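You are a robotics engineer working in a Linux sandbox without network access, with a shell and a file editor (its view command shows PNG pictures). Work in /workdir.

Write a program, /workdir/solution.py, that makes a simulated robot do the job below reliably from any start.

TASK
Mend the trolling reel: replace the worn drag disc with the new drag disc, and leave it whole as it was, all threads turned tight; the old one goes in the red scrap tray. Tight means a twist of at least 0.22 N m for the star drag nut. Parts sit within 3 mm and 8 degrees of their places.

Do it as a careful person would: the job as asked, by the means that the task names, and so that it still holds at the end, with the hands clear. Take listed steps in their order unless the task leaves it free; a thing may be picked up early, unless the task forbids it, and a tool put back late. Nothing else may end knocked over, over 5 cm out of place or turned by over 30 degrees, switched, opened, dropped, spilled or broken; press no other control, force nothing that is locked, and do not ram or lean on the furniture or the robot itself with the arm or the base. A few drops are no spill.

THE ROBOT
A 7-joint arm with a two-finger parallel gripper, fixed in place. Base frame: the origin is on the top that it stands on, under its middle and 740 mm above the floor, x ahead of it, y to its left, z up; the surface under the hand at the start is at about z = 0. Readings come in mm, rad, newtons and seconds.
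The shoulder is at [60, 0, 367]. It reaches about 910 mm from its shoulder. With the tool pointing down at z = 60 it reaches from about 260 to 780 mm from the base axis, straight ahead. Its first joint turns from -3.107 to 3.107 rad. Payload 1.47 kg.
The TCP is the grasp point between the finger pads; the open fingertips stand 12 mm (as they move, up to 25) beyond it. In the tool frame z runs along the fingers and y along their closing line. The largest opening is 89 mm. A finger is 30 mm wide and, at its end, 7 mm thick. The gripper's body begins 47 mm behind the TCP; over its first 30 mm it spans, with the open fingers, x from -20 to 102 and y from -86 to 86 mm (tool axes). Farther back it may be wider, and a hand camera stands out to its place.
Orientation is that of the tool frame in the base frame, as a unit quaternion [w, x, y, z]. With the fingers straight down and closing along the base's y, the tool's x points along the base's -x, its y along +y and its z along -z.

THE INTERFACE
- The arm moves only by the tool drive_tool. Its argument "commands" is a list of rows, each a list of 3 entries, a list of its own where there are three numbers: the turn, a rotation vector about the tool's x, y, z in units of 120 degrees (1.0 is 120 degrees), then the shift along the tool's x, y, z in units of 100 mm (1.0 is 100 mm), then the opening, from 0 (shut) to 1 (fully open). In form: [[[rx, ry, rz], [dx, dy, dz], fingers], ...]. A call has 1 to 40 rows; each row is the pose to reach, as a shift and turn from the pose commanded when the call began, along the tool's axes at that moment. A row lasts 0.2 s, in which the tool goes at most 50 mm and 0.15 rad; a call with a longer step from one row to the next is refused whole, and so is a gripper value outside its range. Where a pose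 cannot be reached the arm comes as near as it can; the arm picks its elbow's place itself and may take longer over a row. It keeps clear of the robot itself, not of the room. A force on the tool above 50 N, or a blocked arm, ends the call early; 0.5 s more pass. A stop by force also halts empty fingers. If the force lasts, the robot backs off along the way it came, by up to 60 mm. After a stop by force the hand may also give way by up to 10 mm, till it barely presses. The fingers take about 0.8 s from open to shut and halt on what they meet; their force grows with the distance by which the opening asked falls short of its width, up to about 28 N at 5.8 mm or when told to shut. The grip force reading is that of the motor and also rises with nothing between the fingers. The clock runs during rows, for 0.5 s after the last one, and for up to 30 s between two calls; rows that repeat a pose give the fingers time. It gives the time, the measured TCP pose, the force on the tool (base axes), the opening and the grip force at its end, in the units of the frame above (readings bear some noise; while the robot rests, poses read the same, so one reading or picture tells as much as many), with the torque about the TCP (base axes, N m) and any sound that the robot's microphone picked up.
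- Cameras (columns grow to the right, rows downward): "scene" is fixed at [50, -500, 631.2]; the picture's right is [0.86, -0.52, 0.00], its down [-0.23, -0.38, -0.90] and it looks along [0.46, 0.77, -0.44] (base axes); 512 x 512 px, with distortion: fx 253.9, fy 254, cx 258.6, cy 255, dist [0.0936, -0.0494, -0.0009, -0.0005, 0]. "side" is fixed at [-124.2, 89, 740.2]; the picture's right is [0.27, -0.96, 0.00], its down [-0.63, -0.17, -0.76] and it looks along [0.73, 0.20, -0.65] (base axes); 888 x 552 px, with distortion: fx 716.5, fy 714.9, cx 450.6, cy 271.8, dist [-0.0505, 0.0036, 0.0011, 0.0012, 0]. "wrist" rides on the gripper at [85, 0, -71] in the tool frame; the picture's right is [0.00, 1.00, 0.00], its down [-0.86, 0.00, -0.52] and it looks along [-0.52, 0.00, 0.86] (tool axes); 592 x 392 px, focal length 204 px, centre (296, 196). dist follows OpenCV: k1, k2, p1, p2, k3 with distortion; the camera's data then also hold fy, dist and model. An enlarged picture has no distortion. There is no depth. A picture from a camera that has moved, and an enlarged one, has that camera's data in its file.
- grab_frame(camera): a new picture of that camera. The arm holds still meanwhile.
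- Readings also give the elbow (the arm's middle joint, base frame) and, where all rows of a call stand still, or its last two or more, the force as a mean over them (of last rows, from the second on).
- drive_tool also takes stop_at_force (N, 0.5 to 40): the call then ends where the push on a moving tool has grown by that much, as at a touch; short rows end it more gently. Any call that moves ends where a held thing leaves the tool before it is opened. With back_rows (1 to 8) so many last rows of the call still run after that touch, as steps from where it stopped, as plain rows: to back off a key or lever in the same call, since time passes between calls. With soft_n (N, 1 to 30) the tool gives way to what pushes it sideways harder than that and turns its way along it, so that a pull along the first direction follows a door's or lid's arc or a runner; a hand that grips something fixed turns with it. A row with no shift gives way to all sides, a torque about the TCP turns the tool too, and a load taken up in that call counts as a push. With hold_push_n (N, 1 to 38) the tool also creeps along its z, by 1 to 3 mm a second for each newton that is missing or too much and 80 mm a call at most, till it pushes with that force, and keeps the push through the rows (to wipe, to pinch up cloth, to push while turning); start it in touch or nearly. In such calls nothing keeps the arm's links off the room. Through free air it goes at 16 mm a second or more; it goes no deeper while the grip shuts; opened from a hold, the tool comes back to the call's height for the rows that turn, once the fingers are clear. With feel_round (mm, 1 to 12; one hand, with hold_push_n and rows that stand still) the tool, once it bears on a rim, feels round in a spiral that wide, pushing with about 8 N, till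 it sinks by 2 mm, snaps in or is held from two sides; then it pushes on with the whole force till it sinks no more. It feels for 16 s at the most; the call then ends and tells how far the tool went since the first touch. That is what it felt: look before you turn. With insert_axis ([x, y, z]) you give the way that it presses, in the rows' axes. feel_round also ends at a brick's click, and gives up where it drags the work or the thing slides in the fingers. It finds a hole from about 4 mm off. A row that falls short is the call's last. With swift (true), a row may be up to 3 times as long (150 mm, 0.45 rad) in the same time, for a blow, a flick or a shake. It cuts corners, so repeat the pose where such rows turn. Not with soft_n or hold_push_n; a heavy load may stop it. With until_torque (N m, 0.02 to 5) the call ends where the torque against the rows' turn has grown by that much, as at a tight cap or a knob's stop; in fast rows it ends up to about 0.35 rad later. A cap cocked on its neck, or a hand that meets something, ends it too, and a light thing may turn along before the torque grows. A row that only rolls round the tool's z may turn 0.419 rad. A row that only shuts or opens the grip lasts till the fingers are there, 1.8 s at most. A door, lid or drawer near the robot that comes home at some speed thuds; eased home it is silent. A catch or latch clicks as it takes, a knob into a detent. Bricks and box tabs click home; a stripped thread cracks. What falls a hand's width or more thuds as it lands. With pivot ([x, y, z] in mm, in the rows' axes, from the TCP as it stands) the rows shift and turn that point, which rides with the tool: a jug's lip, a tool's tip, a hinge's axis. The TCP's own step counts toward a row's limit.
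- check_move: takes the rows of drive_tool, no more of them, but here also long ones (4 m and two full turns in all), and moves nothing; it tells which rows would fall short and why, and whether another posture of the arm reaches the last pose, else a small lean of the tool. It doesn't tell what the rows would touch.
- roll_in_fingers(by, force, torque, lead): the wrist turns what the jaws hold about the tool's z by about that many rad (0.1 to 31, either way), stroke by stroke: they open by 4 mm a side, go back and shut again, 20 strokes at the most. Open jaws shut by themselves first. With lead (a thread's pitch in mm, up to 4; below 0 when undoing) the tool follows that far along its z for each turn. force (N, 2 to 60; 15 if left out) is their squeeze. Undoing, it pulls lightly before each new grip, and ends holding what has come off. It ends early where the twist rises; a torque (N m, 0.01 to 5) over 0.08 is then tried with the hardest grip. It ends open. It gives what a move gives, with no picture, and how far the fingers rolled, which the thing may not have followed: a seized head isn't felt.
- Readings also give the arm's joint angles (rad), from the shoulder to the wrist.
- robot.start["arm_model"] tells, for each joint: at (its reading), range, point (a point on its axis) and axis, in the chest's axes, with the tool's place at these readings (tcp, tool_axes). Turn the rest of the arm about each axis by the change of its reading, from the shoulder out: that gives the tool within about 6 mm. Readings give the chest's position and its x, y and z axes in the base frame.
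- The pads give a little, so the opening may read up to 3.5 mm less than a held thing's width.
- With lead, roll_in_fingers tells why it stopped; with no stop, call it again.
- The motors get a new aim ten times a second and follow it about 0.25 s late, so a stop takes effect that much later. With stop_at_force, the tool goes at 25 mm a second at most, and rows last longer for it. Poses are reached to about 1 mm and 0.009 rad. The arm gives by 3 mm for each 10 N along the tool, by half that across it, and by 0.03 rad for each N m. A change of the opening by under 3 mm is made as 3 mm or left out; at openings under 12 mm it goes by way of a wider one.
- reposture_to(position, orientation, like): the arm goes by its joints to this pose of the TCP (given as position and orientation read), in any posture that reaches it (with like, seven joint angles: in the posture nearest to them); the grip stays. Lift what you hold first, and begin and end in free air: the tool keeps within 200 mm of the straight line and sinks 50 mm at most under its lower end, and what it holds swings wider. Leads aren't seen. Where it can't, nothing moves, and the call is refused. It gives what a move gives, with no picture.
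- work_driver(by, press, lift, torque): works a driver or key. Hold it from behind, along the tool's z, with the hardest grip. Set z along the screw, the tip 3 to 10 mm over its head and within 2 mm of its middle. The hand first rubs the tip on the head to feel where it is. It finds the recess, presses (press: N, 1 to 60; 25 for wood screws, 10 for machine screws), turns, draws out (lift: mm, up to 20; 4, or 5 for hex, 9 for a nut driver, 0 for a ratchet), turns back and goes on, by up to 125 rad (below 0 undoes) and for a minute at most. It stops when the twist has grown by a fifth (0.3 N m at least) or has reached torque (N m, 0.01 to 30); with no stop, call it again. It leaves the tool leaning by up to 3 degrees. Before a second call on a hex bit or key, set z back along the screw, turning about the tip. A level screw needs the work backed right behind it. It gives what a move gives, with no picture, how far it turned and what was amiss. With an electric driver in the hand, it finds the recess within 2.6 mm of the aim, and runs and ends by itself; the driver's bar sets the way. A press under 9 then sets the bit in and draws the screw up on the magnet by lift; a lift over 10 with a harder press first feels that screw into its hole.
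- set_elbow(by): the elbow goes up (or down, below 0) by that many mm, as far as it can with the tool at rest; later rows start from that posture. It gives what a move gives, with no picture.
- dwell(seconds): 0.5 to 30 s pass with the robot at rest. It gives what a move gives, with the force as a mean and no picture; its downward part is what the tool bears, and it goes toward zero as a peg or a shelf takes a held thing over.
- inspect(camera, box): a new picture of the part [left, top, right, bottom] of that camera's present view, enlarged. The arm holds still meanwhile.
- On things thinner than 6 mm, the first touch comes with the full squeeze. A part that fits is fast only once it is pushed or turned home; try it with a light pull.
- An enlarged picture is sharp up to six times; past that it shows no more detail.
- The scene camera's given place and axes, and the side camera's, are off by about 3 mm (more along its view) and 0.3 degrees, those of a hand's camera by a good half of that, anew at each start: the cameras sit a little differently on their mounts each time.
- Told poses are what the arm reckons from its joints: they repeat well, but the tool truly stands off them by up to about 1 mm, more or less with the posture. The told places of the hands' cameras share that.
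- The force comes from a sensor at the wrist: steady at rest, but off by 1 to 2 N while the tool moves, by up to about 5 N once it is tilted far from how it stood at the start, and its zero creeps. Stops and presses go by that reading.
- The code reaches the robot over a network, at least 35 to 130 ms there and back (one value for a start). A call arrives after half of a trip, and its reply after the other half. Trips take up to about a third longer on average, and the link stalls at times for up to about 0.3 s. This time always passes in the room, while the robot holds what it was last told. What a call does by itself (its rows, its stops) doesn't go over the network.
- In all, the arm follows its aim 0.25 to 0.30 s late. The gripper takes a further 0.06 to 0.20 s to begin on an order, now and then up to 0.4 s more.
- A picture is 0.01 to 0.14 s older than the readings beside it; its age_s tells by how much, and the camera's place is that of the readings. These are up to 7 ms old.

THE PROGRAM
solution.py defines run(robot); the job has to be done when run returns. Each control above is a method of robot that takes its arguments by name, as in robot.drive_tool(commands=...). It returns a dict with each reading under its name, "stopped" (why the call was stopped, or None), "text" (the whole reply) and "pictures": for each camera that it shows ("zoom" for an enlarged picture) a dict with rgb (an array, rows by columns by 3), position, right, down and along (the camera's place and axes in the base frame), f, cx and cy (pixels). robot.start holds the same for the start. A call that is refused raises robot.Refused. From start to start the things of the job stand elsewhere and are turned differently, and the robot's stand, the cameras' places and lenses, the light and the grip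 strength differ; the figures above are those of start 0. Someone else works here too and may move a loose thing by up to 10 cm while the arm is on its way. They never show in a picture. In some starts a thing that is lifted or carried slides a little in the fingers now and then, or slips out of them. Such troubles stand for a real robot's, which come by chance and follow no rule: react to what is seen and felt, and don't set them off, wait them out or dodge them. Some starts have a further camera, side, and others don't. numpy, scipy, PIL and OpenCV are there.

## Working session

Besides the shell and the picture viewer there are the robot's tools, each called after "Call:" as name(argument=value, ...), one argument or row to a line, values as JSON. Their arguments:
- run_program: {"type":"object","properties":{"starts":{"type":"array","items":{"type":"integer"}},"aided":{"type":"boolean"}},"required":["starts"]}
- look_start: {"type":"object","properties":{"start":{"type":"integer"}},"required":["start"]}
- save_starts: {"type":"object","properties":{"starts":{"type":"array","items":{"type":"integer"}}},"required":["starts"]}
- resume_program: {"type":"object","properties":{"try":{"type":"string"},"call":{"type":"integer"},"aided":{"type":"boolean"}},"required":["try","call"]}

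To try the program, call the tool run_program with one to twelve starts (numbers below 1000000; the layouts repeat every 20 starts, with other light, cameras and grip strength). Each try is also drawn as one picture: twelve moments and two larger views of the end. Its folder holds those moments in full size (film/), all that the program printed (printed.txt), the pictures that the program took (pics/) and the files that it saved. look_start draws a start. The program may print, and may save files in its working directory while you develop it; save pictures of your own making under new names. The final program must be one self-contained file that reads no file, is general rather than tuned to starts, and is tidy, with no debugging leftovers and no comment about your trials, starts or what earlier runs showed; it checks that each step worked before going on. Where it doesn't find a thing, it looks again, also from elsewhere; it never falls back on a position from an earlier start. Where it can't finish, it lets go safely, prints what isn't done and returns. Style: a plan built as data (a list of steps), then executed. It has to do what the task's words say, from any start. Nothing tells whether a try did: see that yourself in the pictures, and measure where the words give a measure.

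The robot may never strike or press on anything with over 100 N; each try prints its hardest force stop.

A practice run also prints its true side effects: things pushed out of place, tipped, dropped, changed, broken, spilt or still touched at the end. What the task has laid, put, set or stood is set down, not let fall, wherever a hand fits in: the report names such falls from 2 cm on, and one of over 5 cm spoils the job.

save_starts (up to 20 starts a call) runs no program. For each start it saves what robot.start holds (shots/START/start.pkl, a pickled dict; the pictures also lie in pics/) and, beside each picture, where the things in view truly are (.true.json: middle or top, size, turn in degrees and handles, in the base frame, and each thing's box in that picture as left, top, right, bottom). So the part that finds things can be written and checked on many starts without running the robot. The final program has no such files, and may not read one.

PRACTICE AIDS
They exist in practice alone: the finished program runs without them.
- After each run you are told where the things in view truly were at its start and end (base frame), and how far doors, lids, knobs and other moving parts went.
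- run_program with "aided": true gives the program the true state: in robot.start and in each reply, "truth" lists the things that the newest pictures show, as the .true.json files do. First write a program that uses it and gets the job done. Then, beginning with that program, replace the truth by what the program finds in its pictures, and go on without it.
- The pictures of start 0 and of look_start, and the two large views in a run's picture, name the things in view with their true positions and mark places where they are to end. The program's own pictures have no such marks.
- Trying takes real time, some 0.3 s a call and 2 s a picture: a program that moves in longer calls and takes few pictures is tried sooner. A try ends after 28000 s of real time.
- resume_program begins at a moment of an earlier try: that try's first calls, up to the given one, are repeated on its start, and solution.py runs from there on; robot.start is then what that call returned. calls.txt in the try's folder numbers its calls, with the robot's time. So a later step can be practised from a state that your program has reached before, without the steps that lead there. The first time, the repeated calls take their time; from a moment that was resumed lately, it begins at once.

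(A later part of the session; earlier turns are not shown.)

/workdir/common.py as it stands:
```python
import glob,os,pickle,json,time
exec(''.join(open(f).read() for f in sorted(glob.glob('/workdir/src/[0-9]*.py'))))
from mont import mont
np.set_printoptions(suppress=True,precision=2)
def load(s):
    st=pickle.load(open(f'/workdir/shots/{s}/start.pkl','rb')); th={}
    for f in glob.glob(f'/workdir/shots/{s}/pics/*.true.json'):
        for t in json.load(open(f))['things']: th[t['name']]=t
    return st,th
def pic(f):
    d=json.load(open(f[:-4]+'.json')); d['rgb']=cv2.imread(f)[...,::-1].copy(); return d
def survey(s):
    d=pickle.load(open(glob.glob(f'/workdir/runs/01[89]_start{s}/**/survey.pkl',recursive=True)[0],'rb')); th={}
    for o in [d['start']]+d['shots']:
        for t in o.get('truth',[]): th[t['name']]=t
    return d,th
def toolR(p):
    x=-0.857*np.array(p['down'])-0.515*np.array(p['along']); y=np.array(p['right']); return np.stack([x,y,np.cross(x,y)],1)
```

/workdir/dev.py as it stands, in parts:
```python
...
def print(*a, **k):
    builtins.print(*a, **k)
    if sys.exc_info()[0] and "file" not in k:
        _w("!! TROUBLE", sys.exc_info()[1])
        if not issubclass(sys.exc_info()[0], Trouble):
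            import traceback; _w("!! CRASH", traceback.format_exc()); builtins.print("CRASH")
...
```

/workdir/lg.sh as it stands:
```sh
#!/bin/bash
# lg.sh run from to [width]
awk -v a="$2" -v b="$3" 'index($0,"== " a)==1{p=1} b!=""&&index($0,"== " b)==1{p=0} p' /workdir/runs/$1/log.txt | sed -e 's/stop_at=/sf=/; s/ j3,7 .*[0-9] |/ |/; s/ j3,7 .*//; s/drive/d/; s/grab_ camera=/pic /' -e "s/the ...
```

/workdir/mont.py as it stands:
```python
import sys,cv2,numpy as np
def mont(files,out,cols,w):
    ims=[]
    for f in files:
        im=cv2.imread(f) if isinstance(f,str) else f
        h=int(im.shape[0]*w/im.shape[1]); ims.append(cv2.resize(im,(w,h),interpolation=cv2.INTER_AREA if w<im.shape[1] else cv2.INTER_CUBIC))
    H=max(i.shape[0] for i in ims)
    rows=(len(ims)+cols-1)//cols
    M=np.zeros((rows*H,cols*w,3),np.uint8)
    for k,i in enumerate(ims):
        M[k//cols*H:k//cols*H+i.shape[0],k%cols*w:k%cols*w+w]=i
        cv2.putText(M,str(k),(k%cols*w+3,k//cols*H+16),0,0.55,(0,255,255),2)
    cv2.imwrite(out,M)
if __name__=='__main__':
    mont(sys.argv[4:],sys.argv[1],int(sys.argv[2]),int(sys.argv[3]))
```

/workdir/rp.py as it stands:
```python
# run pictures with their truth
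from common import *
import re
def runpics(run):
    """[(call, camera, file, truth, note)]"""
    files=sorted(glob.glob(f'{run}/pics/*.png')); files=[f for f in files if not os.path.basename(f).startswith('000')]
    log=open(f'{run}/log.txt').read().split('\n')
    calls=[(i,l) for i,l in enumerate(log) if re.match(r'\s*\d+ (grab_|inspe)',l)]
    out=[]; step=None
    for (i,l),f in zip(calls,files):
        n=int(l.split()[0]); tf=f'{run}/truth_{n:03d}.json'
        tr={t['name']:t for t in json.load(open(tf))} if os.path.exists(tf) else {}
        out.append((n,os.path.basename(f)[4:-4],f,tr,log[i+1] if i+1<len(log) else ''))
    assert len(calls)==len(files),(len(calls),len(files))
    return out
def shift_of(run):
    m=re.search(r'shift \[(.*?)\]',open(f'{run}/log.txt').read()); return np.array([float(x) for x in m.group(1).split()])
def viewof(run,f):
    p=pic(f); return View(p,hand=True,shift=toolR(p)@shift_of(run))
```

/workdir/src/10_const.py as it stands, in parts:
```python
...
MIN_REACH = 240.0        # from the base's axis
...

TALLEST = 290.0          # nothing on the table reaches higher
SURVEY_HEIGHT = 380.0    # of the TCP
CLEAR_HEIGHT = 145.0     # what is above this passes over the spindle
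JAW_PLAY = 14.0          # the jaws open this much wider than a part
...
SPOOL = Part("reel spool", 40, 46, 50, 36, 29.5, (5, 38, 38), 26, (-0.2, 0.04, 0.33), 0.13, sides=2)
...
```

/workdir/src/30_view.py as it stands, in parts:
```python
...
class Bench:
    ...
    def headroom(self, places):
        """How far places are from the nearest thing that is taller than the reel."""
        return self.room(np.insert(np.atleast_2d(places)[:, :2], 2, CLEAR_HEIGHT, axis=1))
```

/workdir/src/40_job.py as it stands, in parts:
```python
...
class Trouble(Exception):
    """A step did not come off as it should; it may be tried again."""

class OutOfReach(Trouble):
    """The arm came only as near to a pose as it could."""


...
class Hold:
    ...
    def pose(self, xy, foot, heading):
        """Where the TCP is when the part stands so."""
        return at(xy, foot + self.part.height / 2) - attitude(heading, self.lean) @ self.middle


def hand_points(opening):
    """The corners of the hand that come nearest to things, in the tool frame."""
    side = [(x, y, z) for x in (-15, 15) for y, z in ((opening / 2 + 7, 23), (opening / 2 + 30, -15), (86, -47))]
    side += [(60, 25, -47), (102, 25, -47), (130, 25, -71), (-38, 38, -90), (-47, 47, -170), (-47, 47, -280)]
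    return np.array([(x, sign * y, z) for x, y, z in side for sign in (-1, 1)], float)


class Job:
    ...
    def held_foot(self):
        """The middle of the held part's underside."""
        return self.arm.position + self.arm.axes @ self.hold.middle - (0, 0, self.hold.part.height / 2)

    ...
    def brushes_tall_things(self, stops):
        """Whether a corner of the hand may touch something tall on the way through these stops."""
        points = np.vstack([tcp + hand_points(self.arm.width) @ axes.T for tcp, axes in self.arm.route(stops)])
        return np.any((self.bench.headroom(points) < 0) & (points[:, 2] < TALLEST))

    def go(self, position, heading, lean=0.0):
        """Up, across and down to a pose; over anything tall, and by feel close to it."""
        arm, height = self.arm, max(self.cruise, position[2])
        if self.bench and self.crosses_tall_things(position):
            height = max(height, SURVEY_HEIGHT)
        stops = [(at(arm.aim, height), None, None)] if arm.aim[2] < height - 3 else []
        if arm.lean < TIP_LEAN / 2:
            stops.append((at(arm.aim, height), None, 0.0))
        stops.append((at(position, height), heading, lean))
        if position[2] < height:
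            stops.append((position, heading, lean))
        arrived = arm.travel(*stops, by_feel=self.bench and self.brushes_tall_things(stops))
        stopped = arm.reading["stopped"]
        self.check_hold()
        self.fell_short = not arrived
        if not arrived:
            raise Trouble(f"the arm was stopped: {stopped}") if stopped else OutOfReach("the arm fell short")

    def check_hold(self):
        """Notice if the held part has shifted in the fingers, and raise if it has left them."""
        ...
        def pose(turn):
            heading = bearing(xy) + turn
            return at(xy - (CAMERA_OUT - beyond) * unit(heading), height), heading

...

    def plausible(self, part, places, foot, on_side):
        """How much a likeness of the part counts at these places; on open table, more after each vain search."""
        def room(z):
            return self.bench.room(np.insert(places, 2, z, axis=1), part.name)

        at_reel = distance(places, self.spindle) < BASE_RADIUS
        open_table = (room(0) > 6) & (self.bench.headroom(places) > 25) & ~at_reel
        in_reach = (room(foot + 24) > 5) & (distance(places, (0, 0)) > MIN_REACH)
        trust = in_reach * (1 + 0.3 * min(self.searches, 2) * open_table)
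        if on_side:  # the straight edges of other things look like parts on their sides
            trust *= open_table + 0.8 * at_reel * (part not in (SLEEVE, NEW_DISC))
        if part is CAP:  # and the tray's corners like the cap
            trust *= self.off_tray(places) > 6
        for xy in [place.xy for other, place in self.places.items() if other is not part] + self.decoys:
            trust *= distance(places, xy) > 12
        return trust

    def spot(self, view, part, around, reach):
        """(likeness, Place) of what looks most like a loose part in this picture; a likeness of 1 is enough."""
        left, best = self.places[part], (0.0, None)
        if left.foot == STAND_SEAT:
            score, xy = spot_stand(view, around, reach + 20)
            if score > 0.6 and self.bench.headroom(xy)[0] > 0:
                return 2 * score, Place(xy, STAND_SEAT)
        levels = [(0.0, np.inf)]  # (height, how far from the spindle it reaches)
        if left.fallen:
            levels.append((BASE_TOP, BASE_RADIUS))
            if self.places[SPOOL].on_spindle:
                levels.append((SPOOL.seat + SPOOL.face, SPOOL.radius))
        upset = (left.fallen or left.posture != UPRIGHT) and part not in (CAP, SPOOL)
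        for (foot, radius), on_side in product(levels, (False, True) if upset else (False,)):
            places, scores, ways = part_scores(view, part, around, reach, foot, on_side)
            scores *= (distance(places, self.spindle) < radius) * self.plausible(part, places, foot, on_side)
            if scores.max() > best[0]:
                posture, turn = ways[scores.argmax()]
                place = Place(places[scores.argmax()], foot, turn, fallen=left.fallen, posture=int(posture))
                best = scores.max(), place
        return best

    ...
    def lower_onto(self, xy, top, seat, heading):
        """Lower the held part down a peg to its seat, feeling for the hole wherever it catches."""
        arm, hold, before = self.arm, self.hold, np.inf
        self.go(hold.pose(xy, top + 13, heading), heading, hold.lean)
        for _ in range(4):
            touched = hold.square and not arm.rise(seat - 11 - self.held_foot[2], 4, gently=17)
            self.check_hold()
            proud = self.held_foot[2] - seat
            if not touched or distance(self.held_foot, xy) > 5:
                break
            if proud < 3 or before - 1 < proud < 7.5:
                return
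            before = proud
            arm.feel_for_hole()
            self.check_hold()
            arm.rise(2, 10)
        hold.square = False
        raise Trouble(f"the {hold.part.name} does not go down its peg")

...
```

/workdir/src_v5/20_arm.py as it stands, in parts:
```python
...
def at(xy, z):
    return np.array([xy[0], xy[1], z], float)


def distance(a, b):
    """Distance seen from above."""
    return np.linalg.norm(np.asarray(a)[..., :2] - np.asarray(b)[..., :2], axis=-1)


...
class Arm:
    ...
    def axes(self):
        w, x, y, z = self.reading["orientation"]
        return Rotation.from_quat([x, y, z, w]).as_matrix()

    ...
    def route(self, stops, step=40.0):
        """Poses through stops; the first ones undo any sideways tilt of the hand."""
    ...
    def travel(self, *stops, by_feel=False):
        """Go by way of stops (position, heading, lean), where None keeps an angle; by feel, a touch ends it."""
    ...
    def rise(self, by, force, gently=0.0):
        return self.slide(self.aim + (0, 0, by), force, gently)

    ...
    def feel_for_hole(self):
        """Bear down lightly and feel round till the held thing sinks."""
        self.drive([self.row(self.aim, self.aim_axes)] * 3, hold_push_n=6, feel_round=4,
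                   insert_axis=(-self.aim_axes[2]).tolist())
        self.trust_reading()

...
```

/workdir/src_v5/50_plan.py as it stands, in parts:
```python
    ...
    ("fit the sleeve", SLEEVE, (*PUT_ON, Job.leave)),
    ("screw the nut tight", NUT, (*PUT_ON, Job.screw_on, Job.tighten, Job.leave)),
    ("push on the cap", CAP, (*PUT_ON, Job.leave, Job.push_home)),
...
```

```bash
cd /workdir && python3 - <<'EOF'
from common import *
from rp import runpics
R=runpics('runs/049_start109')
sel=[f for n,cam,f,tr,nx in R if n in (393,395,407,409,411)]
sel=['runs/049_start109/pics/000_scene.png']+sel
ims=[cv2.resize(cv2.imread(f),(592,392)) for f in sel]
while len(ims)%3: ims.append(ims[0]*0)
cv2.imwrite('v/m.png',np.vstack([np.hstack(ims[i:i+3]) for i in range(0,len(ims),3)]))
EOF
ls runs/049_start109/film; grep -n "^ 405" -A2 runs/049_start109/log.txt | cut -c1-400; grep "^ 40[68]\|^ 410" runs/049_start109/log.txt | cut -c1-200
```

```text
00_0s.png
01_43s.png
02_80s.png
03_133s.png
04_186s.png
05_259s.png
06_373s.png
07_536s.png
08_699s.png
09_912s.png
10_1096s.png
11_1287s.png
532: 405 grab_ camera=wrist | new  [330,235,37] y9 t0; spool [330,235,63] y0 t0; ring [330,235,82] y74 t180; sleeve [330,235,93] y20 t0; nut [133,62,7] y-177 t0; cap [374,-20,8] y-61 t0; stand [499,172,12] y11 t0
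533-   SPOT star drag nut 0.83 (array([124., 609.]), 0.0, 1)
534- 406 drive18 stop_at=8 t912 p[150.1,542.5,185.8] F[0.5,1.0,-0.2] Tz0.00 w88.5 j3,7 0.7 0.4 j5,6 -0.4 0.9 | stopped in row 16: the force on the tool changed by as much as was asked; the commanded pose now lies on the row's line,as far along as the tool got
 406 drive18 stop_at=8 t912 p[150.1,542.5,185.8] F[0.5,1.0,-0.2] Tz0.00 w88.5 j3,7 0.7 0.4 j5,6 -0.4 0.9 | stopped in row 16: the force on the tool changed by as much as was asked; the commanded pose 
 408 drive16 stop_at=8 t918 p[149.8,542.9,322.5] F[-0.4,-7.5,4.5] Tz-0.05 w88.5 j3,7 0.8 0.3 j5,6 -0.3 1.2 | stopped in row 4: the force on the tool changed by as much as was asked; the commanded pose
 410 drive15  t920 p[172.3,544.6,481.6] F[0.2,0.7,0.4] Tz0.00 w88.5 j3,7 0.8 0.0 j5,6 -0.3 1.6 | stops so far: 1,the hardest at 63 N / stopped in row 9: the force on the tool passed its limit at 63 N 
```

View /workdir/v/m.png

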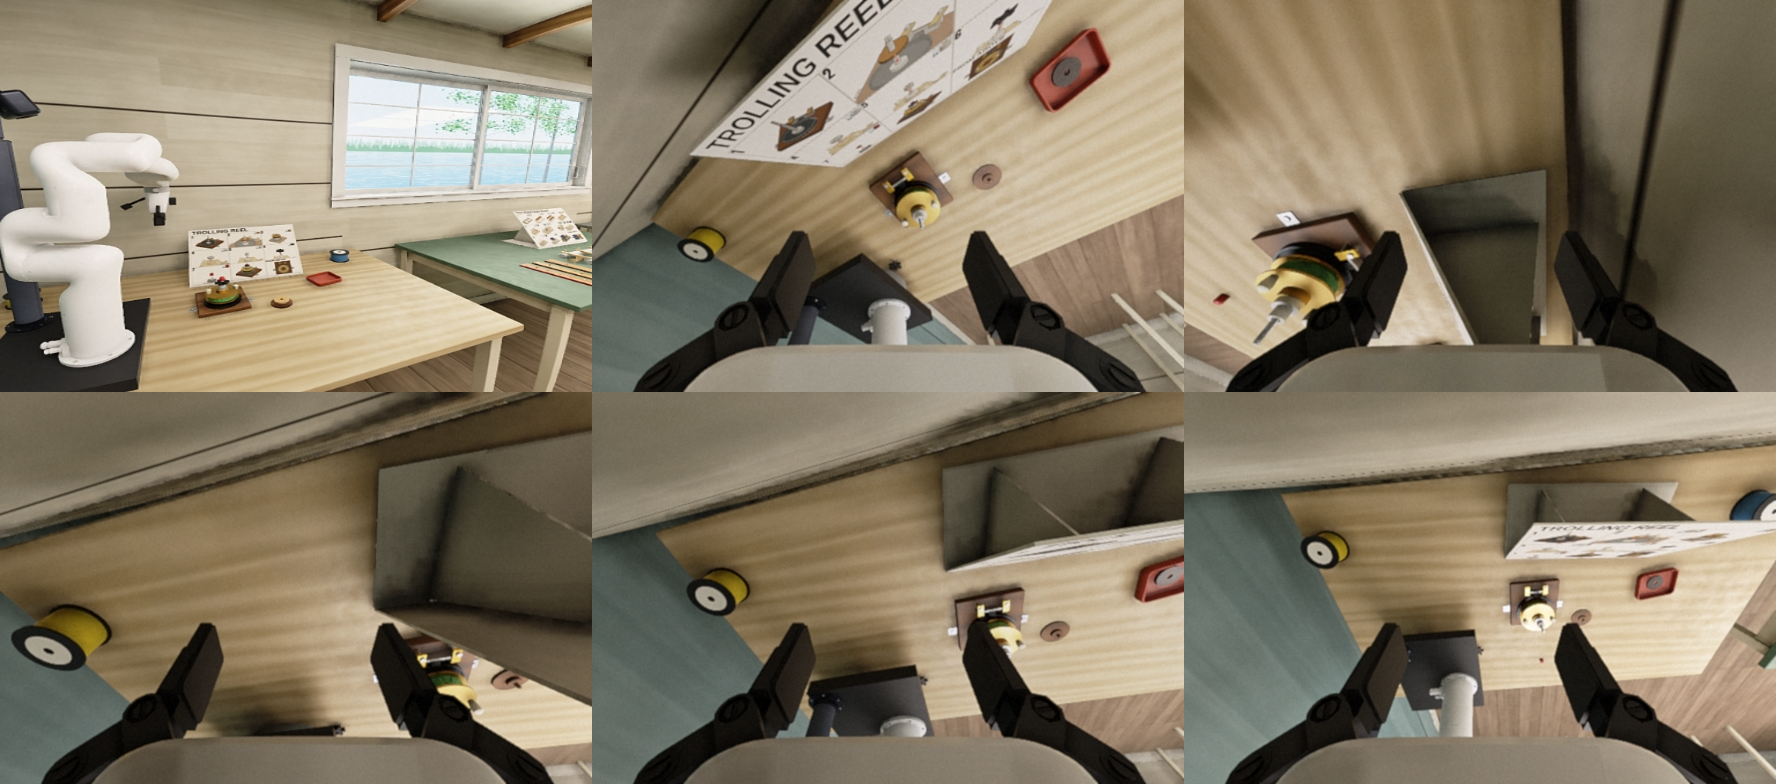

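```bash
cd /workdir && for f in runs/04[1589]_*/log.txt; do grep -n "feel_ro" $f | while IFS= read -r l; do n=${l%%:*}; step=$(head -n $n $f | grep "^==" | tail -1); prev=$(sed -n "$((n-2))p" $f | grep -o "t[0-9]* p\[[^ ]* F\[[^ ]*"); echo "$(echo $f | cut -d/ -f2 | sed s/_start/_/) ${step:3:18} | $prev -> $(echo "$l" | grep -o "t[0-9]* p\[[^ ]* F\[[^ ]*") $(echo "$l" | sed 's/.*|//' | cut -c1-90)"; done; done
```

```text
041_180 fit the new disc | t305 p[384.5,282.6,118.2] F[0.3,0.1,-0.3] -> t313 p[383.9,282.6,56.0] F[0.4,0.4,0.8]  the tool went since the first touch: [-0.8,0.0,-62.4] / stopped in row 3: it sank and bea
041_180 push on the cap | t536 p[381.4,285.1,152.5] F[1.4,-0.1,-0.2] -> t539 p[381.8,285.2,146.7] F[0.8,-0.1,1.5]  the tool went since the first touch: [0.4,-0.3,-6.2] / stopped in row 3: it sank and bear
041_181 push on the cap | t587 p[330.1,284.4,153.9] F[0.3,0.3,0.0] -> t594 p[329.2,285.0,147.5] F[1.3,-0.2,0.7]  the tool went since the first touch: [-1.3,0.1,0.1] / stops so far: 1,the hardest at 50 N
041_182 fit the new disc | t300 p[282.4,-334.2,118.3] F[-0.2,0.2,0.1] -> t308 p[282.1,-333.5,55.7] F[-0.8,0.4,1.5]  the tool went since the first touch: [-0.3,0.8,-62.9] / stopped in row 3: it sank and bea
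041_182 push on the cap | t523 p[285.5,-330.5,152.8] F[0.1,0.4,0.1] -> t531 p[285.0,-329.6,147.3] F[0.2,0.5,1.9]  the tool went since the first touch: [-0.3,1.1,0.1] / stopped in row 3: it sank and bears
041_184 fit the new disc | t322 p[332.7,185.8,118.0] F[0.5,0.9,0.0] -> t332 p[332.2,185.6,55.4] F[0.0,1.5,4.0]  the tool went since the first touch: [-0.7,0.0,-62.4]
041_184 fit the spool | t356 p[328.6,183.6,112.3] F[-0.2,1.6,-1.6] -> t376 p[328.1,184.4,97.7] F[-3.9,-4.6,8.8]  the tool went since the first touch: [-0.6,0.6,-0.9]
041_184 fit the spool | t378 p[328.0,184.6,97.7] F[-1.3,-1.6,2.5] -> t385 p[326.7,184.3,97.6] F[0.8,0.3,1.3]  the tool went since the first touch: [-1.3,-0.3,-0.3] / stopped in row 3: it sank and bea
041_184 fit the pressure r | t407 p[329.1,184.0,125.1] F[-1.0,0.3,-0.3] -> t428 p[328.6,184.0,104.7] F[-9.7,2.4,10.3]  the tool went since the first touch: [-0.5,0.0,-2.0]
041_184 fit the sleeve | t449 p[329.6,183.6,123.1] F[-1.2,2.2,0.2] -> t468 p[329.1,184.3,112.5] F[-1.4,2.0,2.3]  the tool went since the first touch: [-0.1,0.4,-0.4]
041_186 screw the nut tigh | t395 p[101.3,506.3,151.1] F[0.5,0.1,0.1] -> t414 p[101.1,506.0,132.4] F[0.7,-1.3,6.7]  the tool went since the first touch: [-0.2,0.2,-0.3]
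041_187 screw the nut tigh | t390 p[329.7,285.4,150.7] F[-0.3,0.4,0.0] -> t394 p[329.1,284.7,132.7] F[0.2,0.8,0.7]  the tool went since the first touch: [-0.5,-0.5,-18.4] / stopped in row 3: it sank and be
041_187 push on the cap | t529 p[330.3,285.4,153.1] F[-0.5,0.5,-0.5] -> t536 p[329.8,284.3,147.1] F[-0.4,0.4,0.7]  the tool went since the first touch: [-0.9,-1.0,0.2] / stopped in row 3: it sank and bear
041_189 fit the new disc | t300 p[333.0,234.9,100.8] F[-0.3,-0.2,1.2] -> t318 p[333.0,235.2,55.7] F[0.9,-0.7,1.0]  the tool went since the first touch: [-0.1,0.3,-0.2] / stopped in row 3: it sank and bear
041_189 fit the spool | t340 p[329.1,235.0,148.9] F[-0.1,0.1,-1.8] -> t363 p[328.9,234.2,90.7] F[1.2,0.3,-2.3]  the tool went since the first touch: [-0.3,-0.1,-1.2] / stopped in row 3: it sank and bea
041_190 fit the new disc | t300 p[279.9,571.7,117.9] F[-0.4,-0.4,0.0] -> t323 p[280.7,570.6,54.6] F[-1.2,4.4,-0.1]  the tool went since the first touch: [0.4,-0.7,-0.6]
041_190 fit the sleeve | t387 p[284.0,569.5,123.9] F[0.2,-0.7,-0.3] -> t391 p[283.9,569.1,113.8] F[-0.2,-0.4,0.8]  the tool went since the first touch: [-0.3,-0.8,-11.0] / stopped in row 3: it sank and be
041_190 push on the cap | t567 p[283.4,570.9,153.7] F[0.7,-0.2,-0.5] -> t571 p[283.8,569.6,146.5] F[0.6,-0.6,0.8]  the tool went since the first touch: [0.3,-1.4,-7.0] / stopped in row 3: it sank and bear
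048_100 fit the new disc | t507 p[501.5,218.7,48.1] F[0.4,0.3,0.6] -> t525 p[501.6,218.5,48.1] F[-2.0,-1.6,7.4]  the tool went since the first touch: [-0.7,-0.4,0.2]
048_100 fit the new disc | t527 p[501.8,219.2,48.2] F[-0.5,0.1,1.3] -> t545 p[502.2,219.3,48.1] F[0.6,2.1,5.2]  the tool went since the first touch: [-0.3,0.4,0.0]
048_100 fit the new disc | t547 p[501.0,217.6,48.2] F[0.0,-0.4,1.1] -> t565 p[500.3,218.7,48.0] F[-1.8,1.3,6.1]  the tool went since the first touch: [-0.1,0.3,-0.2]
048_100 fit the new disc | t567 p[499.8,215.7,48.3] F[-0.2,-0.4,1.1] -> t585 p[500.7,215.2,48.0] F[0.8,2.3,5.0]  the tool went since the first touch: [0.6,-1.2,-0.2]
048_100 fit the new disc | t617 p[501.7,219.0,49.5] F[0.3,0.0,0.9] -> t635 p[501.6,217.5,49.3] F[1.4,-1.2,6.7]  the tool went since the first touch: [0.3,-0.4,0.1]
048_100 fit the new disc | t637 p[499.5,218.5,49.5] F[0.3,0.5,0.5] -> t655 p[499.5,217.3,49.1] F[0.8,0.2,6.3]  the tool went since the first touch: [0.3,-0.5,0.0]
048_100 fit the new disc | t657 p[497.5,216.8,49.3] F[0.1,0.0,1.1] -> t675 p[497.5,217.0,49.2] F[-1.6,0.5,5.8]  the tool went since the first touch: [0.1,1.0,0.0]
048_100 fit the new disc | t677 p[497.4,216.3,49.2] F[-0.1,-0.1,1.4] -> t695 p[497.6,217.3,49.1] F[-1.6,-1.0,6.7]  the tool went since the first touch: [-0.2,0.8,0.1]
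048_101 fit the spool | t361 p[330.7,285.4,148.4] F[-0.1,-0.2,-1.2] -> t372 p[329.5,284.1,92.7] F[-0.6,0.1,1.0]  the tool went since the first touch: [-0.6,-0.8,-0.3] / stopped in row 3: it sank and bea
048_101 fit the sleeve | t498 p[330.3,284.9,123.7] F[0.3,-0.5,0.3] -> t506 p[330.0,283.9,113.2] F[-0.3,-0.7,1.3]  the tool went since the first touch: [-0.5,-0.8,-0.1] / stopped in row 3: it sank and bea
048_103 fit the new disc | t296 p[283.8,-334.8,117.4] F[-0.4,-2.6,-0.8] -> t310 p[283.7,-335.0,58.6] F[-1.2,-2.6,1.2] 174: 147 drive3 hold_pu=6 feel_ro=4 t310 p[283.7,-335.0,58.6] F[-1.2,-2.6,1.2] Tz0.07 w47.
048_103 push on the cap | t908 p[285.6,-329.2,153.4] F[0.2,-0.6,0.7] -> t912 p[284.9,-328.8,147.0] F[0.1,0.1,0.3]  the tool went since the first touch: [-0.4,0.6,-6.3] / stopped in row 3: it sank and bear
048_105 fit the spool | t423 p[380.3,284.8,147.5] F[0.2,0.2,-1.2] -> t446 p[379.9,284.7,91.9] F[-1.7,1.7,0.4]  the tool went since the first touch: [0.0,0.0,-0.4]
048_105 fit the sleeve | t492 p[379.9,285.0,123.7] F[-0.1,0.2,0.6] -> t496 p[379.4,284.7,113.2] F[-0.2,0.1,1.1]  the tool went since the first touch: [-0.5,-0.1,-10.4] / stopped in row 3: it sank and be
048_107 fit the new disc | t498 p[333.6,287.2,118.8] F[-0.5,-1.6,0.2] -> t507 p[332.0,285.9,55.4] F[-0.4,-0.3,0.1]  the tool went since the first touch: [-1.4,-1.4,-63.4] / stopped in row 3: it sank and be
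048_107 screw the nut tigh | t663 p[329.8,285.5,151.5] F[0.5,-0.4,-0.3] -> t682 p[329.6,285.0,133.3] F[-8.9,2.2,5.4]  the tool went since the first touch: [0.5,-0.1,0.0]
048_108 fit the pressure r | t491 p[329.8,185.3,122.1] F[-0.5,-0.3,-0.5] -> t499 p[330.0,184.4,103.8] F[-0.7,-0.2,0.6]  the tool went since the first touch: [0.0,-0.8,-0.2] / stopped in row 3: it sank and bear
048_108 fit the sleeve | t520 p[329.7,185.5,123.8] F[-0.6,0.0,-0.2] -> t529 p[330.2,184.5,113.5] F[-0.5,0.3,1.3]  the tool went since the first touch: [0.1,-0.9,-0.2] / stopped in row 3: it sank and bear
048_108 push on the cap | t691 p[329.9,185.4,153.3] F[-0.4,-0.2,0.8] -> t694 p[329.5,185.2,147.1] F[0.0,-0.4,0.7]  the tool went since the first touch: [-0.8,-0.6,-6.1] / stopped in row 3: it sank and bea
048_109 fit the pressure r | t402 p[329.9,235.0,120.6] F[0.1,0.8,0.1] -> t417 p[329.6,234.3,107.0] F[-0.2,1.3,1.4]  the tool went since the first touch: [-0.4,-0.7,-1.1] / stopped in row 3: it sank and bea
048_109 push on the cap | t601 p[329.8,235.3,153.1] F[-0.2,0.9,0.5] -> t609 p[330.7,234.2,147.3] F[-1.3,1.7,1.5]  the tool went since the first touch: [0.2,-1.1,0.2] / stopped in row 3: it sank and bears
049_101 fit the pressure r | t486 p[330.4,285.2,123.3] F[-0.3,-0.5,-0.1] -> t490 p[329.4,284.4,103.2] F[0.0,-0.5,0.9]  the tool went since the first touch: [-0.4,-0.6,-19.4] / stopped in row 3: it sank and be
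049_101 push on the cap | t670 p[329.8,285.0,153.1] F[0.1,-1.5,0.0] -> t673 p[330.3,284.8,147.3] F[0.3,-0.8,1.4]  the tool went since the first touch: [0.2,-0.6,-6.2] / stopped in row 3: it sank and bear
049_102 push on the cap | t622 p[285.6,-330.2,153.2] F[0.4,0.6,0.1] -> t626 p[284.8,-329.4,147.0] F[0.5,0.6,0.5]  the tool went since the first touch: [-0.6,0.8,-6.2] / stopped in row 3: it sank and bear
049_103 fit the spool | t320 p[284.8,-330.0,148.6] F[0.5,-0.2,-1.8] -> t327 p[284.4,-328.5,92.2] F[0.5,-0.7,-1.8]  the tool went since the first touch: [-0.6,1.0,-31.0] / stopped in row 3: it sank and bea
049_103 fit the pressure r | t350 p[284.5,-329.3,108.5] F[-0.4,0.0,-0.6] -> t369 p[284.9,-329.5,102.9] F[-9.1,6.1,8.7]  the tool went since the first touch: [0.1,0.0,-0.7]
049_105 fit the spool | t415 p[379.9,284.7,96.9] F[-0.4,1.0,-1.7] -> t434 p[378.8,284.7,91.3] F[-0.1,0.8,-0.2]  the tool went since the first touch: [-0.9,0.0,-1.7]
049_107 fit the new disc | t346 p[333.0,287.1,117.3] F[-2.2,-0.9,-1.4] -> t360 p[333.4,287.2,63.0] F[-3.6,-0.9,1.0] 202: 166 drive3 hold_pu=6 feel_ro=4 t360 p[333.4,287.2,63.0] F[-3.6,-0.9,1.0] Tz-0.01 w48.
049_107 fit the new disc | t362 p[333.3,287.0,62.0] F[-1.4,0.0,-1.1] -> t372 p[332.8,286.3,55.3] F[-0.3,0.5,0.0]  the tool went since the first touch: [-0.5,-0.8,0.0] / stopped in row 3: it sank and bear
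049_107 screw the nut tigh | t513 p[329.6,285.4,150.7] F[0.3,-0.2,-0.4] -> t532 p[328.9,285.2,133.3] F[2.0,1.8,-0.3]  the tool went since the first touch: [0.0,-0.2,0.7]
049_108 fit the pressure r | t478 p[329.7,184.9,111.3] F[-0.9,-1.3,-0.8] -> t493 p[329.1,184.6,102.7] F[-1.5,0.1,7.7]  the tool went since the first touch: [-0.8,-0.4,-1.0]
049_108 fit the sleeve | t573 p[330.0,185.4,124.0] F[-0.1,-0.3,0.4] -> t582 p[329.9,184.4,113.0] F[-0.1,0.4,0.4]  the tool went since the first touch: [-0.5,-1.0,-0.1] / stopped in row 3: it sank and bea
049_108 screw the nut tigh | t663 p[330.4,185.4,151.5] F[-0.4,-0.1,0.0] -> t674 p[331.0,184.4,130.3] F[0.1,0.9,0.6]  the tool went since the first touch: [0.5,-0.4,-2.4] / stopped in row 3: it sank and bear
049_109 fit the new disc | t455 p[334.0,235.7,81.3] F[0.1,1.1,0.3] -> t476 p[334.4,235.0,55.2] F[-2.3,7.0,5.8]  the tool went since the first touch: [0.0,-0.9,0.0]
049_109 fit the sleeve | t662 p[330.3,235.2,123.0] F[0.6,0.6,-0.3] -> t671 p[331.2,234.4,112.5] F[-0.4,1.4,1.0]  the tool went since the first touch: [0.6,-0.9,0.0] / stopped in row 3: it sank and bears
049_110 fit the new disc | t328 p[281.4,571.6,117.7] F[-0.5,-1.0,0.4] -> t335 p[281.0,572.1,55.4] F[0.2,-0.6,1.5]  the tool went since the first touch: [-0.9,-0.1,-63.0] / stopped in row 3: it sank and be
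049_110 screw the nut tigh | t548 p[285.0,570.2,140.5] F[0.3,-0.1,0.1] -> t556 p[285.6,571.5,125.3] F[-0.3,-0.4,1.6]  the tool went since the first touch: [0.3,1.2,0.0] / stopped in row 3: it sank and bears 
049_111 fit the sleeve | t581 p[330.5,285.0,123.9] F[-0.3,-0.2,-0.2] -> t589 p[329.6,284.8,113.6] F[0.1,0.2,0.2]  the tool went since the first touch: [-0.5,-0.4,-0.2] / stopped in row 3: it sank and bea
049_111 screw the nut tigh | t610 p[329.9,285.4,151.4] F[-0.2,-0.1,-0.4] -> t622 p[328.7,285.3,133.1] F[-0.3,-0.1,0.7]  the tool went since the first touch: [-0.5,0.1,0.0] / stopped in row 3: it sank and bears
```

```bash
cd /workdir && grep -n "spool \[285,570" runs/049_start110/log.txt | sed -E 's/^([0-9]+): *([0-9]+).*spool \[285,570,63\] (y-?[0-9]+).*/\2 \3/' | cut -c1-20 | tr '\n' ' '; echo; ./lg.sh 049_start110 "fit the pressure" "screw the" 150 | grep -v "^ *[0-9]* pic" | head -50; ./lg.sh 049_start100 "put the worn" "" 150 | grep -E "SPOT|FOUND|HEAD|DROP|!!|sf=4" | head -30
```

```text
4 y-90 6 y-90 8 y-90 9 y-90 10 y-90 12 y-90 14 y-90 16 y-90 93 y-90 97 y-90 99 y-90 101 y-90 184 y-90 186 y-90 194 y-90 199 y-90 203 y-90 205 y-90 207 y-90 209 y-90 211 y-90 235 y-90 246 y-106 254 y-106 291 y-106 299 y-106 314 y-106 327 y-106 407 y-106 408 y-106 416 y-106 419 y-106 421 y-106 423 y-106 424 y-106 438 y-106 439 y-106 453 y-106 454 y-106 
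== fit the pressure ring
 185 d6  t368 p[96.1,491.9,164.7] F[-0.1,-0.4,-0.2] Tz-0.01 w88.8
   SPOT pressure ring 2.08 (array([101., 562.]), 0.0, 0)
   FOUND pressure ring [102.  561.8] foot 0.0 turn 0 posture 0
   HEADING 86 (bearing 86) [ 0.   0.  22.1]
 187 d7  t370 p[101.6,561.6,53.6] F[-0.2,0.0,0.2] Tz-0.01 w44.9
 188 d9 sf=4 t372 p[102.0,562.1,26.4] F[-0.3,-0.1,0.1] Tz-0.01 w44.9
 189 d1  t374 p[102.1,562.1,26.3] F[-0.1,-0.1,0.4] Tz-0.01 w30.4
 190 d3 sf=10 t375 p[101.5,561.5,40.8] F[0.4,-0.4,-0.4] Tz-0.03 w30.4
   DROP pressure ring at [212. 567. 171.] spindle [285. 570.]
 191 d8  t377 p[211.6,566.5,170.8] F[-0.2,0.1,0.4] Tz-0.01 w42.8
 192 d1  t378 p[212.4,566.2,171.0] F[0.0,-0.2,-0.1] Tz-0.01 w0.0
 193 d1  t379 p[212.4,566.2,171.0] F[0.1,-0.1,0.0] Tz-0.01 w0.0
!! TROUBLE the pressure ring slipped out of the fingers
 195 d1  t380 p[212.4,566.2,171.0] F[0.2,-0.2,0.0] Tz-0.01 w13.9
 196 d3  t382 p[285.8,569.9,165.6] F[0.2,-0.4,-0.1] Tz-0.02 w44.9
 197 d16 sf=4 t385 p[285.9,569.8,104.0] F[0.1,-0.5,0.3] Tz-0.01 w44.9
 198 d1  t387 p[285.1,570.0,104.2] F[-2.6,-1.4,0.6] Tz0.09 w10.0
!! TROUBLE the fingers shut on 10 mm, not on the pressure ring
 200 d1  t388 p[286.0,569.8,104.2] F[0.0,-0.2,0.3] Tz0.00 w23.6
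 201 d13 sf=15 t391 p[285.1,570.7,165.5] F[-0.1,-0.1,-0.1] Tz-0.01 w23.6
 202 d5  t392 p[260.1,504.3,165.5] F[0.1,-0.1,0.4] Tz-0.01 w88.8
   SPOT pressure ring 0.20 (array([280., 559.]), 66, 1)
 204 d7  t395 p[285.0,570.4,270.0] F[0.1,-0.2,0.4] Tz-0.01 w88.8
   SPOT pressure ring 0.85 (array([359., 570.]), 0.0, 1)
 206 d5  t397 p[327.0,508.1,165.4] F[0.4,-0.4,-0.1] Tz-0.02 w88.8
   SPOT pressure ring 0.62 (array([356., 575.]), 0.0, 1)
 208 d23  t403 p[285.2,569.9,270.5] F[-0.1,-0.5,0.2] Tz0.00 w88.8
   SPOT pressure ring 1.28 (array([143., 556.]), 0.0, 0)
 210 d16  t407 p[141.5,546.2,164.2] F[0.0,-0.3,0.1] Tz-0.01 w88.8
   SPOT pressure ring 1.99 (array([142., 557.]), 0.0, 0)
   FOUND pressure ring [142.2 556.9] foot 0.0 turn 0 posture 0
   HEADING 52 (bearing 82) [ 0.   0.  22.1]
 212 d6  t410 p[141.6,557.0,165.1] F[0.0,-0.3,0.3] Tz-0.02 w44.9
 213 d36 sf=4 t417 p[142.5,556.8,29.1] F[0.2,-0.4,0.4] Tz0.00 w44.9
 214 d6 sf=4 t419 p[142.4,557.8,23.6] F[0.1,-0.5,0.6] Tz0.00 w44.9 | stop 6: force; [line]
 215 d1 sf=10 t420 p[142.5,556.8,24.7] F[-0.2,-0.3,0.3] Tz0.01 w44.9
 216 d1  t422 p[142.4,557.1,25.0] F[-0.4,-0.2,0.5] Tz0.00 w31.2
 217 d30 sf=10 t428 p[142.4,557.9,171.0] F[0.1,-0.1,-0.6] Tz0.00 w31.2
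   HEADING 86 (bearing 86) [ 0.   0.  22.1]
 218 d10  t431 p[101.2,562.0,55.5] F[-0.1,-0.3,-0.5] Tz0.00 w31.2
 219 d24 sf=3 t434 p[101.9,562.6,24.9] F[-0.1,-0.5,0.0] Tz-0.01 w31.2 | stop 14: force; [line]
 220 d1  t435 p[101.9,562.6,24.9] F[-0.1,-0.5,-0.1] Tz-0.01 w31.2
 221 d1  t436 p[101.9,562.2,24.9] F[0.3,-0.1,-0.1] Tz-0.01 w45.1
 222 d5  t438 p[101.0,561.6,165.7] F[-0.1,-0.4,0.3] Tz-0.01 w45.1
 223 d3  t439 p[96.8,491.8,164.2] F[0.1,0.0,0.1] Tz-0.01 w88.3
   SPOT pressure ring 2.02 (array([102., 561.]), 0.0, 0)
   FOUND pressure ring [101.8 561. ] foot 0.0 turn 0 posture 0
   HEADING 86 (bearing 86) [ 0.   0.  22.1]
 225 d7  t441 p[102.3,561.2,54.0] F[0.0,-0.2,0.3] Tz0.00 w44.4
   DROP worn drag disc at [542. 269. 210.] spindle [380. 285.]
!! TROUBLE the worn drag disc slipped out of the fingers
   SPOT worn drag disc 0.63 (array([520., 274.]), 0.0, 1)
   SPOT worn drag disc 2.68 (array([497., 278.]), 0.0, 0)
   SPOT worn drag disc 2.41 (array([499., 278.]), 0.0, 0)
   FOUND worn drag disc [499.5 277.7] foot 0.0 turn 0 posture 0
   HEADING -73 (bearing 32) [ 0.   0.  21.8]
 172 d36 sf=4 t357 p[499.6,276.9,28.7] F[0.1,0.1,0.1] Tz0.01 w60.8
 173 d7 sf=4 t359 p[499.8,277.5,27.1] F[-0.3,0.0,1.0] Tz0.01 w61.2 | stop 5: force; [line]
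!! TROUBLE the fingers shut on 0 mm, not on the worn drag disc
   SPOT worn drag disc 2.62 (array([503., 280.]), 0.0, 0)
   FOUND worn drag disc [503.1 279.3] foot 0.0 turn 0 posture 0
   HEADING -103 (bearing 32) [ 0.   0.  21.8]
 184 d36 sf=4 t389 p[502.6,278.8,28.9] F[0.1,0.0,0.2] Tz0.01 w60.5
 185 d7 sf=4 t390 p[503.2,278.8,27.6] F[-0.1,0.3,1.0] Tz0.00 w60.8 | stop 4: force; [line]
!! TROUBLE the fingers shut on 0 mm, not on the worn drag disc
   SPOT worn drag disc 2.59 (array([503., 280.]), 0.0, 0)
   FOUND worn drag disc [503.1 279.5] foot 0.0 turn 0 posture 0
   HEADING 32 (bearing 32) [ 0.   0.  21.8]
 196 d36 sf=4 t418 p[503.2,278.8,29.0] F[0.0,0.2,0.1] Tz0.00 w60.8
 197 d7 sf=4 t419 p[503.4,279.1,27.8] F[-0.2,0.3,0.8] Tz0.01 w60.8 | stop 4: force; [line]
!! TROUBLE the fingers shut on 0 mm, not on the worn drag disc
   SPOT worn drag disc 2.30 (array([502., 288.]), 0.0, 0)
   FOUND worn drag disc [502.4 288. ] foot 0.0 turn 0 posture 0
   HEADING -27 (bearing 33) [ 0.   0.  21.8]
 208 d36 sf=4 t444 p[502.8,288.7,40.1] F[0.0,0.4,0.6] Tz0.01 w60.8 | stop 32: force; [line]
!! TROUBLE the fingers shut on 0 mm, not on the worn drag disc
   SPOT worn drag disc 2.50 (array([502., 288.]), 0.0, 0)
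   FOUND worn drag disc [502.7 287.8] foot 0.0 turn 0 posture 0
   HEADING 3 (bearing 33) [-7.   0.  21.8]
```

```bash
cd /workdir && awk '$1>=226 && $1<=247' runs/049_start110/log.txt | sed -e 's/ j3,7 \([-0-9. ]*\) j5.*[0-9] |/ \1|/' | cut -c1-170 | sed 's/grab_ camera=wrist | new.*spool \[285/pic [285/' | cut -c1-150; grep -h "spool.*middle" /dev/null; ls runs/049_start110/
```

```text
 226 drive9 stop_at=4 t443 p[101.9,561.3,26.0] F[0.1,-0.6,0.1] Tz-0.02 w44.4 j3,7 0.2 0.2 j5,6 -0.3 0.5
 227 drive1  t444 p[101.9,561.5,26.2] F[0.1,-0.6,0.2] Tz-0.01 w31.2 j3,7 0.2 0.2 j5,6 -0.3 0.5
 228 drive3 stop_at=10 t446 p[101.6,560.9,41.2] F[-0.1,-0.3,0.1] Tz-0.01 w31.2 j3,7 0.2 0.2 j5,6 -0.3 0.6
 229 drive13  t449 p[285.4,569.8,166.4] F[0.0,-0.3,-0.1] Tz0.00 w31.2 j3,7 0.3 -0.3 j5,6 -0.2 0.9
 230 drive24 stop_at=4 t453 p[285.4,570.2,103.9] F[-0.4,-0.8,0.4] Tz0.00 w31.2 0.2 -0.2| stopped in row 19: the force on the tool changed by as much a
 231 drive1  t454 p[285.4,570.3,103.9] F[-0.3,-0.6,0.2] Tz0.00 w31.2 j3,7 0.2 -0.2 j5,6 -0.2 0.8
 232 drive1  t455 p[285.3,570.3,103.8] F[-0.2,-0.5,-0.1] Tz0.00 w45.1 j3,7 0.2 -0.2 j5,6 -0.2 0.8
 233 drive3  t456 p[285.1,570.3,165.0] F[-0.3,-0.6,0.1] Tz-0.01 w45.1 j3,7 0.3 -0.2 j5,6 -0.2 0.9
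 234 drive8  t458 p[188.8,343.7,164.8] F[0.1,-0.4,0.1] Tz-0.02 w88.8 j3,7 0.3 -0.0 j5,6 0.0 0.6
 235 pic [285,570,63] y-90 t0; ring [286,570,82] y-60 t180; sleeve [213,410,7] y-110 t0; nut [118,650,7] y85 t180; cap [1
 236 drive7  t461 p[212.8,410.2,55.1] F[0.2,-0.3,0.4] Tz-0.01 w34.0 j3,7 0.2 0.2 j5,6 -0.3 0.3
 237 drive9 stop_at=4 t463 p[213.3,410.2,27.1] F[-0.2,-0.1,0.3] Tz-0.01 w34.0 j3,7 0.1 0.2 j5,6 -0.3 0.3
 238 drive1  t464 p[213.3,410.2,27.1] F[-0.2,-0.1,0.3] Tz-0.01 w19.9 j3,7 0.1 0.2 j5,6 -0.3 0.3
 239 drive3 stop_at=10 t465 p[213.3,410.0,42.0] F[0.3,-0.1,0.0] Tz-0.01 w19.9 j3,7 0.2 0.2 j5,6 -0.3 0.3
 240 drive13  t468 p[285.3,570.4,167.1] F[0.0,-0.4,0.2] Tz-0.01 w19.9 j3,7 0.3 -0.2 j5,6 -0.2 0.9
 241 drive22 stop_at=4 t472 p[285.3,569.6,112.4] F[-0.5,0.1,0.3] Tz-0.02 w19.6 0.3 -0.2| stopped in row 17: the force on the tool changed by as much a
 242 drive1  t473 p[285.4,569.8,112.9] F[-0.7,0.1,0.2] Tz-0.01 w19.6 j3,7 0.3 -0.2 j5,6 -0.3 0.8
 243 drive1  t474 p[285.5,569.8,112.9] F[0.2,-0.4,0.6] Tz-0.01 w34.4 j3,7 0.3 -0.2 j5,6 -0.3 0.8
 244 drive3  t476 p[285.3,569.4,165.4] F[0.1,-0.4,0.1] Tz-0.02 w34.4 j3,7 0.3 -0.2 j5,6 -0.3 0.9
 245 drive6  t477 p[111.0,580.3,165.8] F[-0.2,-0.1,0.2] Tz0.00 w88.8 j3,7 0.4 0.2 j5,6 -0.3 0.9
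 246 pic [285,570,63] y-106 t0; ring [286,570,82] y-77 t180; sleeve [285,570,93] y-110 t0; nut [118,650,7] y85 t180; cap 
 247 drive7  t479 p[117.5,649.6,53.6] F[0.1,-0.2,0.2] Tz0.00 w55.9 j3,7 0.3 0.2 j5,6 -0.3 0.8
calls.txt
film
film.png
log.txt
pics
printed.txt
solution.py
state_016.pkl
state_026.pkl
state_112.pkl
state_121.pkl
state_130.pkl
state_139.pkl
state_153.pkl
state_171.pkl
state_182.pkl
state_184.pkl
state_233.pkl
state_244.pkl
state_405.pkl
truth_004.json
truth_006.json
truth_008.json
truth_009.json
truth_010.json
truth_012.json
truth_014.json
truth_016.json
truth_093.json
truth_097.json
truth_099.json
truth_101.json
truth_146.json
truth_153.json
truth_155.json
truth_173.json
truth_184.json
truth_186.json
truth_194.json
truth_199.json
truth_203.json
truth_205.json
truth_207.json
truth_209.json
truth_211.json
truth_224.json
truth_235.json
truth_246.json
truth_254.json
truth_258.json
truth_261.json
truth_263.json
truth_265.json
truth_278.json
truth_291.json
truth_299.json
truth_314.json
truth_327.json
truth_407.json
truth_408.json
truth_416.json
truth_419.json
truth_421.json
truth_423.json
truth_424.json
truth_438.json
truth_439.json
truth_453.json
truth_454.json
```

```bash
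cd /workdir && python3 - <<'EOF'
import glob,re,json,os
for run in sorted(glob.glob('runs/0[234]*_*')):
    if not os.path.exists(run+'/log.txt'): continue
    step=None; seq=[]; y0=None; laststep=None
    for l in open(run+'/log.txt'):
        if l.startswith('=='): step=l[3:].strip()
        m=re.match(r'\s*(\d+) grab_',l)
        if m and os.path.exists(f'{run}/truth_{int(m.group(1)):03d}.json'):
            for t in json.load(open(f'{run}/truth_{int(m.group(1)):03d}.json')):
                if t['name']=='reel spool' and abs(t['centre'][2]-63)<2:
                    if y0 is None: y0=t['yaw']; last=0
                    d=(t['yaw']-y0+90)%180-90
                    if abs(d-last)>2.5: seq.append('%s->%s: %+.0f'%(laststep[-8:],step[-8:],d))
                    last=d
            laststep=step
    if seq: print(run,seq)
EOF
ls runs/*/truth_004.json | wc -l
```

```text
runs/023_start22 ['e sleeve->e sleeve: -14', 'e sleeve->e sleeve: -7', 'e sleeve->e sleeve: -15', 'e sleeve->e sleeve: -19', 'e sleeve->e sleeve: -24']
runs/032_start52 ['rag disc->rag disc: +4']
runs/039_start162 ['he spool->ure ring: +4']
runs/043_start176 ['he spool->s it was: +69', 's it was->s it was: +0']
runs/043_start177 ['he spool->s it was: +59', 's it was->s it was: +0']
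runs/043_start179 ['he spool->s it was: -47', 's it was->s it was: +1']
runs/043_start192 ['he spool->s it was: +73', 's it was->s it was: +1']
runs/043_start195 ['he spool->s it was: -64', 's it was->s it was: +1']
runs/043_start196 ['he spool->s it was: +56', 's it was->s it was: +0']
runs/043_start197 ['he spool->s it was: +16', 's it was->s it was: +0']
runs/048_start103 ['ure ring->e sleeve: +10']
runs/048_start107 ['he spool->s it was: +13', 's it was->s it was: +1']
runs/049_start110 ['e sleeve->ut tight: -16']
91
```

```bash
cd /workdir && python3 - <<'EOF'
def sub(path, old, new, n=1):
    s = open(path).read()
    assert s.count(old) == n, (path, old, s.count(old))
    open(path, "w").write(s.replace(old, new))
C="src/10_const.py"; V="src/30_view.py"; J = "src/40_job.py"; P="src/50_plan.py"
sub(C, "TALLEST = 290.0          # nothing on the table reaches higher\n", "")
sub(C, "SURVEY_HEIGHT = 380.0    # of the TCP\n", "SURVEY_HEIGHT = 380.0    # of the TCP; above everything on the table\n")
sub(J, '''class OutOfReach(Trouble):
    """The arm came only as near to a pose as it could."""
''', '''class OutOfReach(Trouble):
    """The arm could not get to a pose."""
''')
sub(J, '''        points = np.vstack([tcp + hand_points(self.arm.width) @ axes.T for tcp, axes in self.arm.route(stops)])
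        return np.any((self.bench.headroom(points) < 0) & (points[:, 2] < TALLEST))
''', '''        points = np.vstack([tcp + hand_points(self.arm.width) @ axes.T for tcp, axes in self.arm.route(stops)])
        return self.bench.headroom(points).min() < 0
''')
sub(J, '''        """Up, across and down to a pose; over anything tall, and by feel close to it."""
''', '''        """Up, across and down to a pose; over anything tall, by feel close to it, and back at a touch."""
''')
sub(J, '''        arrived = arm.travel(*stops, by_feel=self.bench and self.brushes_tall_things(stops))
        stopped = arm.reading["stopped"]
        self.check_hold()
        self.fell_short = not arrived
        if not arrived:
            raise Trouble(f"the arm was stopped: {stopped}") if stopped else OutOfReach("the arm fell short")
''', '''        start = (at(arm.aim, height), arm.heading, arm.lean)
        arrived = arm.travel(*stops, by_feel=self.bench and self.brushes_tall_things(stops))
        stopped = arm.reading["stopped"]
        self.check_hold()
        self.fell_short = not arrived
        if stopped:
            arm.travel((at(arm.aim, height), None, None), start, by_feel=True)
            self.check_hold()
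        if not arrived:
            raise OutOfReach(stopped or "the arm fell short")
''')
sub(J, '''    def plausible(self, part, places, foot, on_side):
''', '''    def plausible(self, view, part, places, foot, on_side):
''')
sub(J, '''        in_reach = (room(foot + 24) > 5) & (distance(places, (0, 0)) > MIN_REACH)
        trust = in_reach * (1''', '''        in_reach = (room(foot + 24) > 5) & (distance(places, (0, 0)) > MIN_REACH)
        in_sight = self.bench.headroom(places + (view.origin[:2] - places) * 100 / view.origin[2]) > 0
        trust = (in_reach & in_sight) * (1''')
sub(J, "self.plausible(part, places, foot, on_side)", "self.plausible(view, part, places, foot, on_side)")
sub(J, '''        """Lower the held part down a peg to its seat, feeling for the hole wherever it catches."""
        arm, hold, before = self.arm, self.hold, np.inf
        self.go(hold.pose(xy, top + 13, heading), heading, hold.lean)
        for _ in range(4):
            touched = hold.square and not arm.rise(seat - 11 - self.held_foot[2], 4, gently=17)
            self.check_hold()
            proud = self.held_foot[2] - seat
            if not touched or distance(self.held_foot, xy) > 5:
                break
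            if proud < 3 or before - 1 < proud < 7.5:
                return
            before = proud
            arm.feel_for_hole()
            self.check_hold()
            arm.rise(2, 10)
''', '''        """Lower the held part down a peg to its seat, feeling for the hole wherever it catches twice."""
        arm, hold, caught = self.arm, self.hold, []
        self.go(hold.pose(xy, top + 13, heading), heading, hold.lean)
        for _ in range(8):
            touched = hold.square and not arm.rise(seat - 11 - self.held_foot[2], 4, gently=17)
            self.check_hold()
            proud = self.held_foot[2] - seat
            repeats = sum(abs(proud - before) < 1.5 for before in caught)
            if not touched or distance(self.held_foot, xy) > 5 or repeats > 3:
                break
            if proud < 3 or proud < 7.5 and repeats > 1:
                return
            caught.append(proud)
            if repeats:
                arm.feel_for_hole()
                self.check_hold()
                arm.rise(2, 10)
''')
sub(P, '''    ("screw the nut tight",''', '''    ("see that the spool has not turned", SPOOL, (Job.line_up,)),
    ("screw the nut tight",''')
EOF
grep -n "TALLEST" src/*.py; awk 'length>120' src/*.py; sed -n '/def go(/,/def check_hold/p' src/40_job.py
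```

```text
    def go(self, position, heading, lean=0.0):
        """Up, across and down to a pose; over anything tall, by feel close to it, and back at a touch."""
        arm, height = self.arm, max(self.cruise, position[2])
        if self.bench and self.crosses_tall_things(position):
            height = max(height, SURVEY_HEIGHT)
        stops = [(at(arm.aim, height), None, None)] if arm.aim[2] < height - 3 else []
        if arm.lean < TIP_LEAN / 2:
            stops.append((at(arm.aim, height), None, 0.0))
        stops.append((at(position, height), heading, lean))
        if position[2] < height:
            stops.append((position, heading, lean))
        start = (at(arm.aim, height), arm.heading, arm.lean)
        arrived = arm.travel(*stops, by_feel=self.bench and self.brushes_tall_things(stops))
        stopped = arm.reading["stopped"]
        self.check_hold()
        self.fell_short = not arrived
        if stopped:
            arm.travel((at(arm.aim, height), None, None), start, by_feel=True)
            self.check_hold()
        if not arrived:
            raise OutOfReach(stopped or "the arm fell short")

    def check_hold(self):
```

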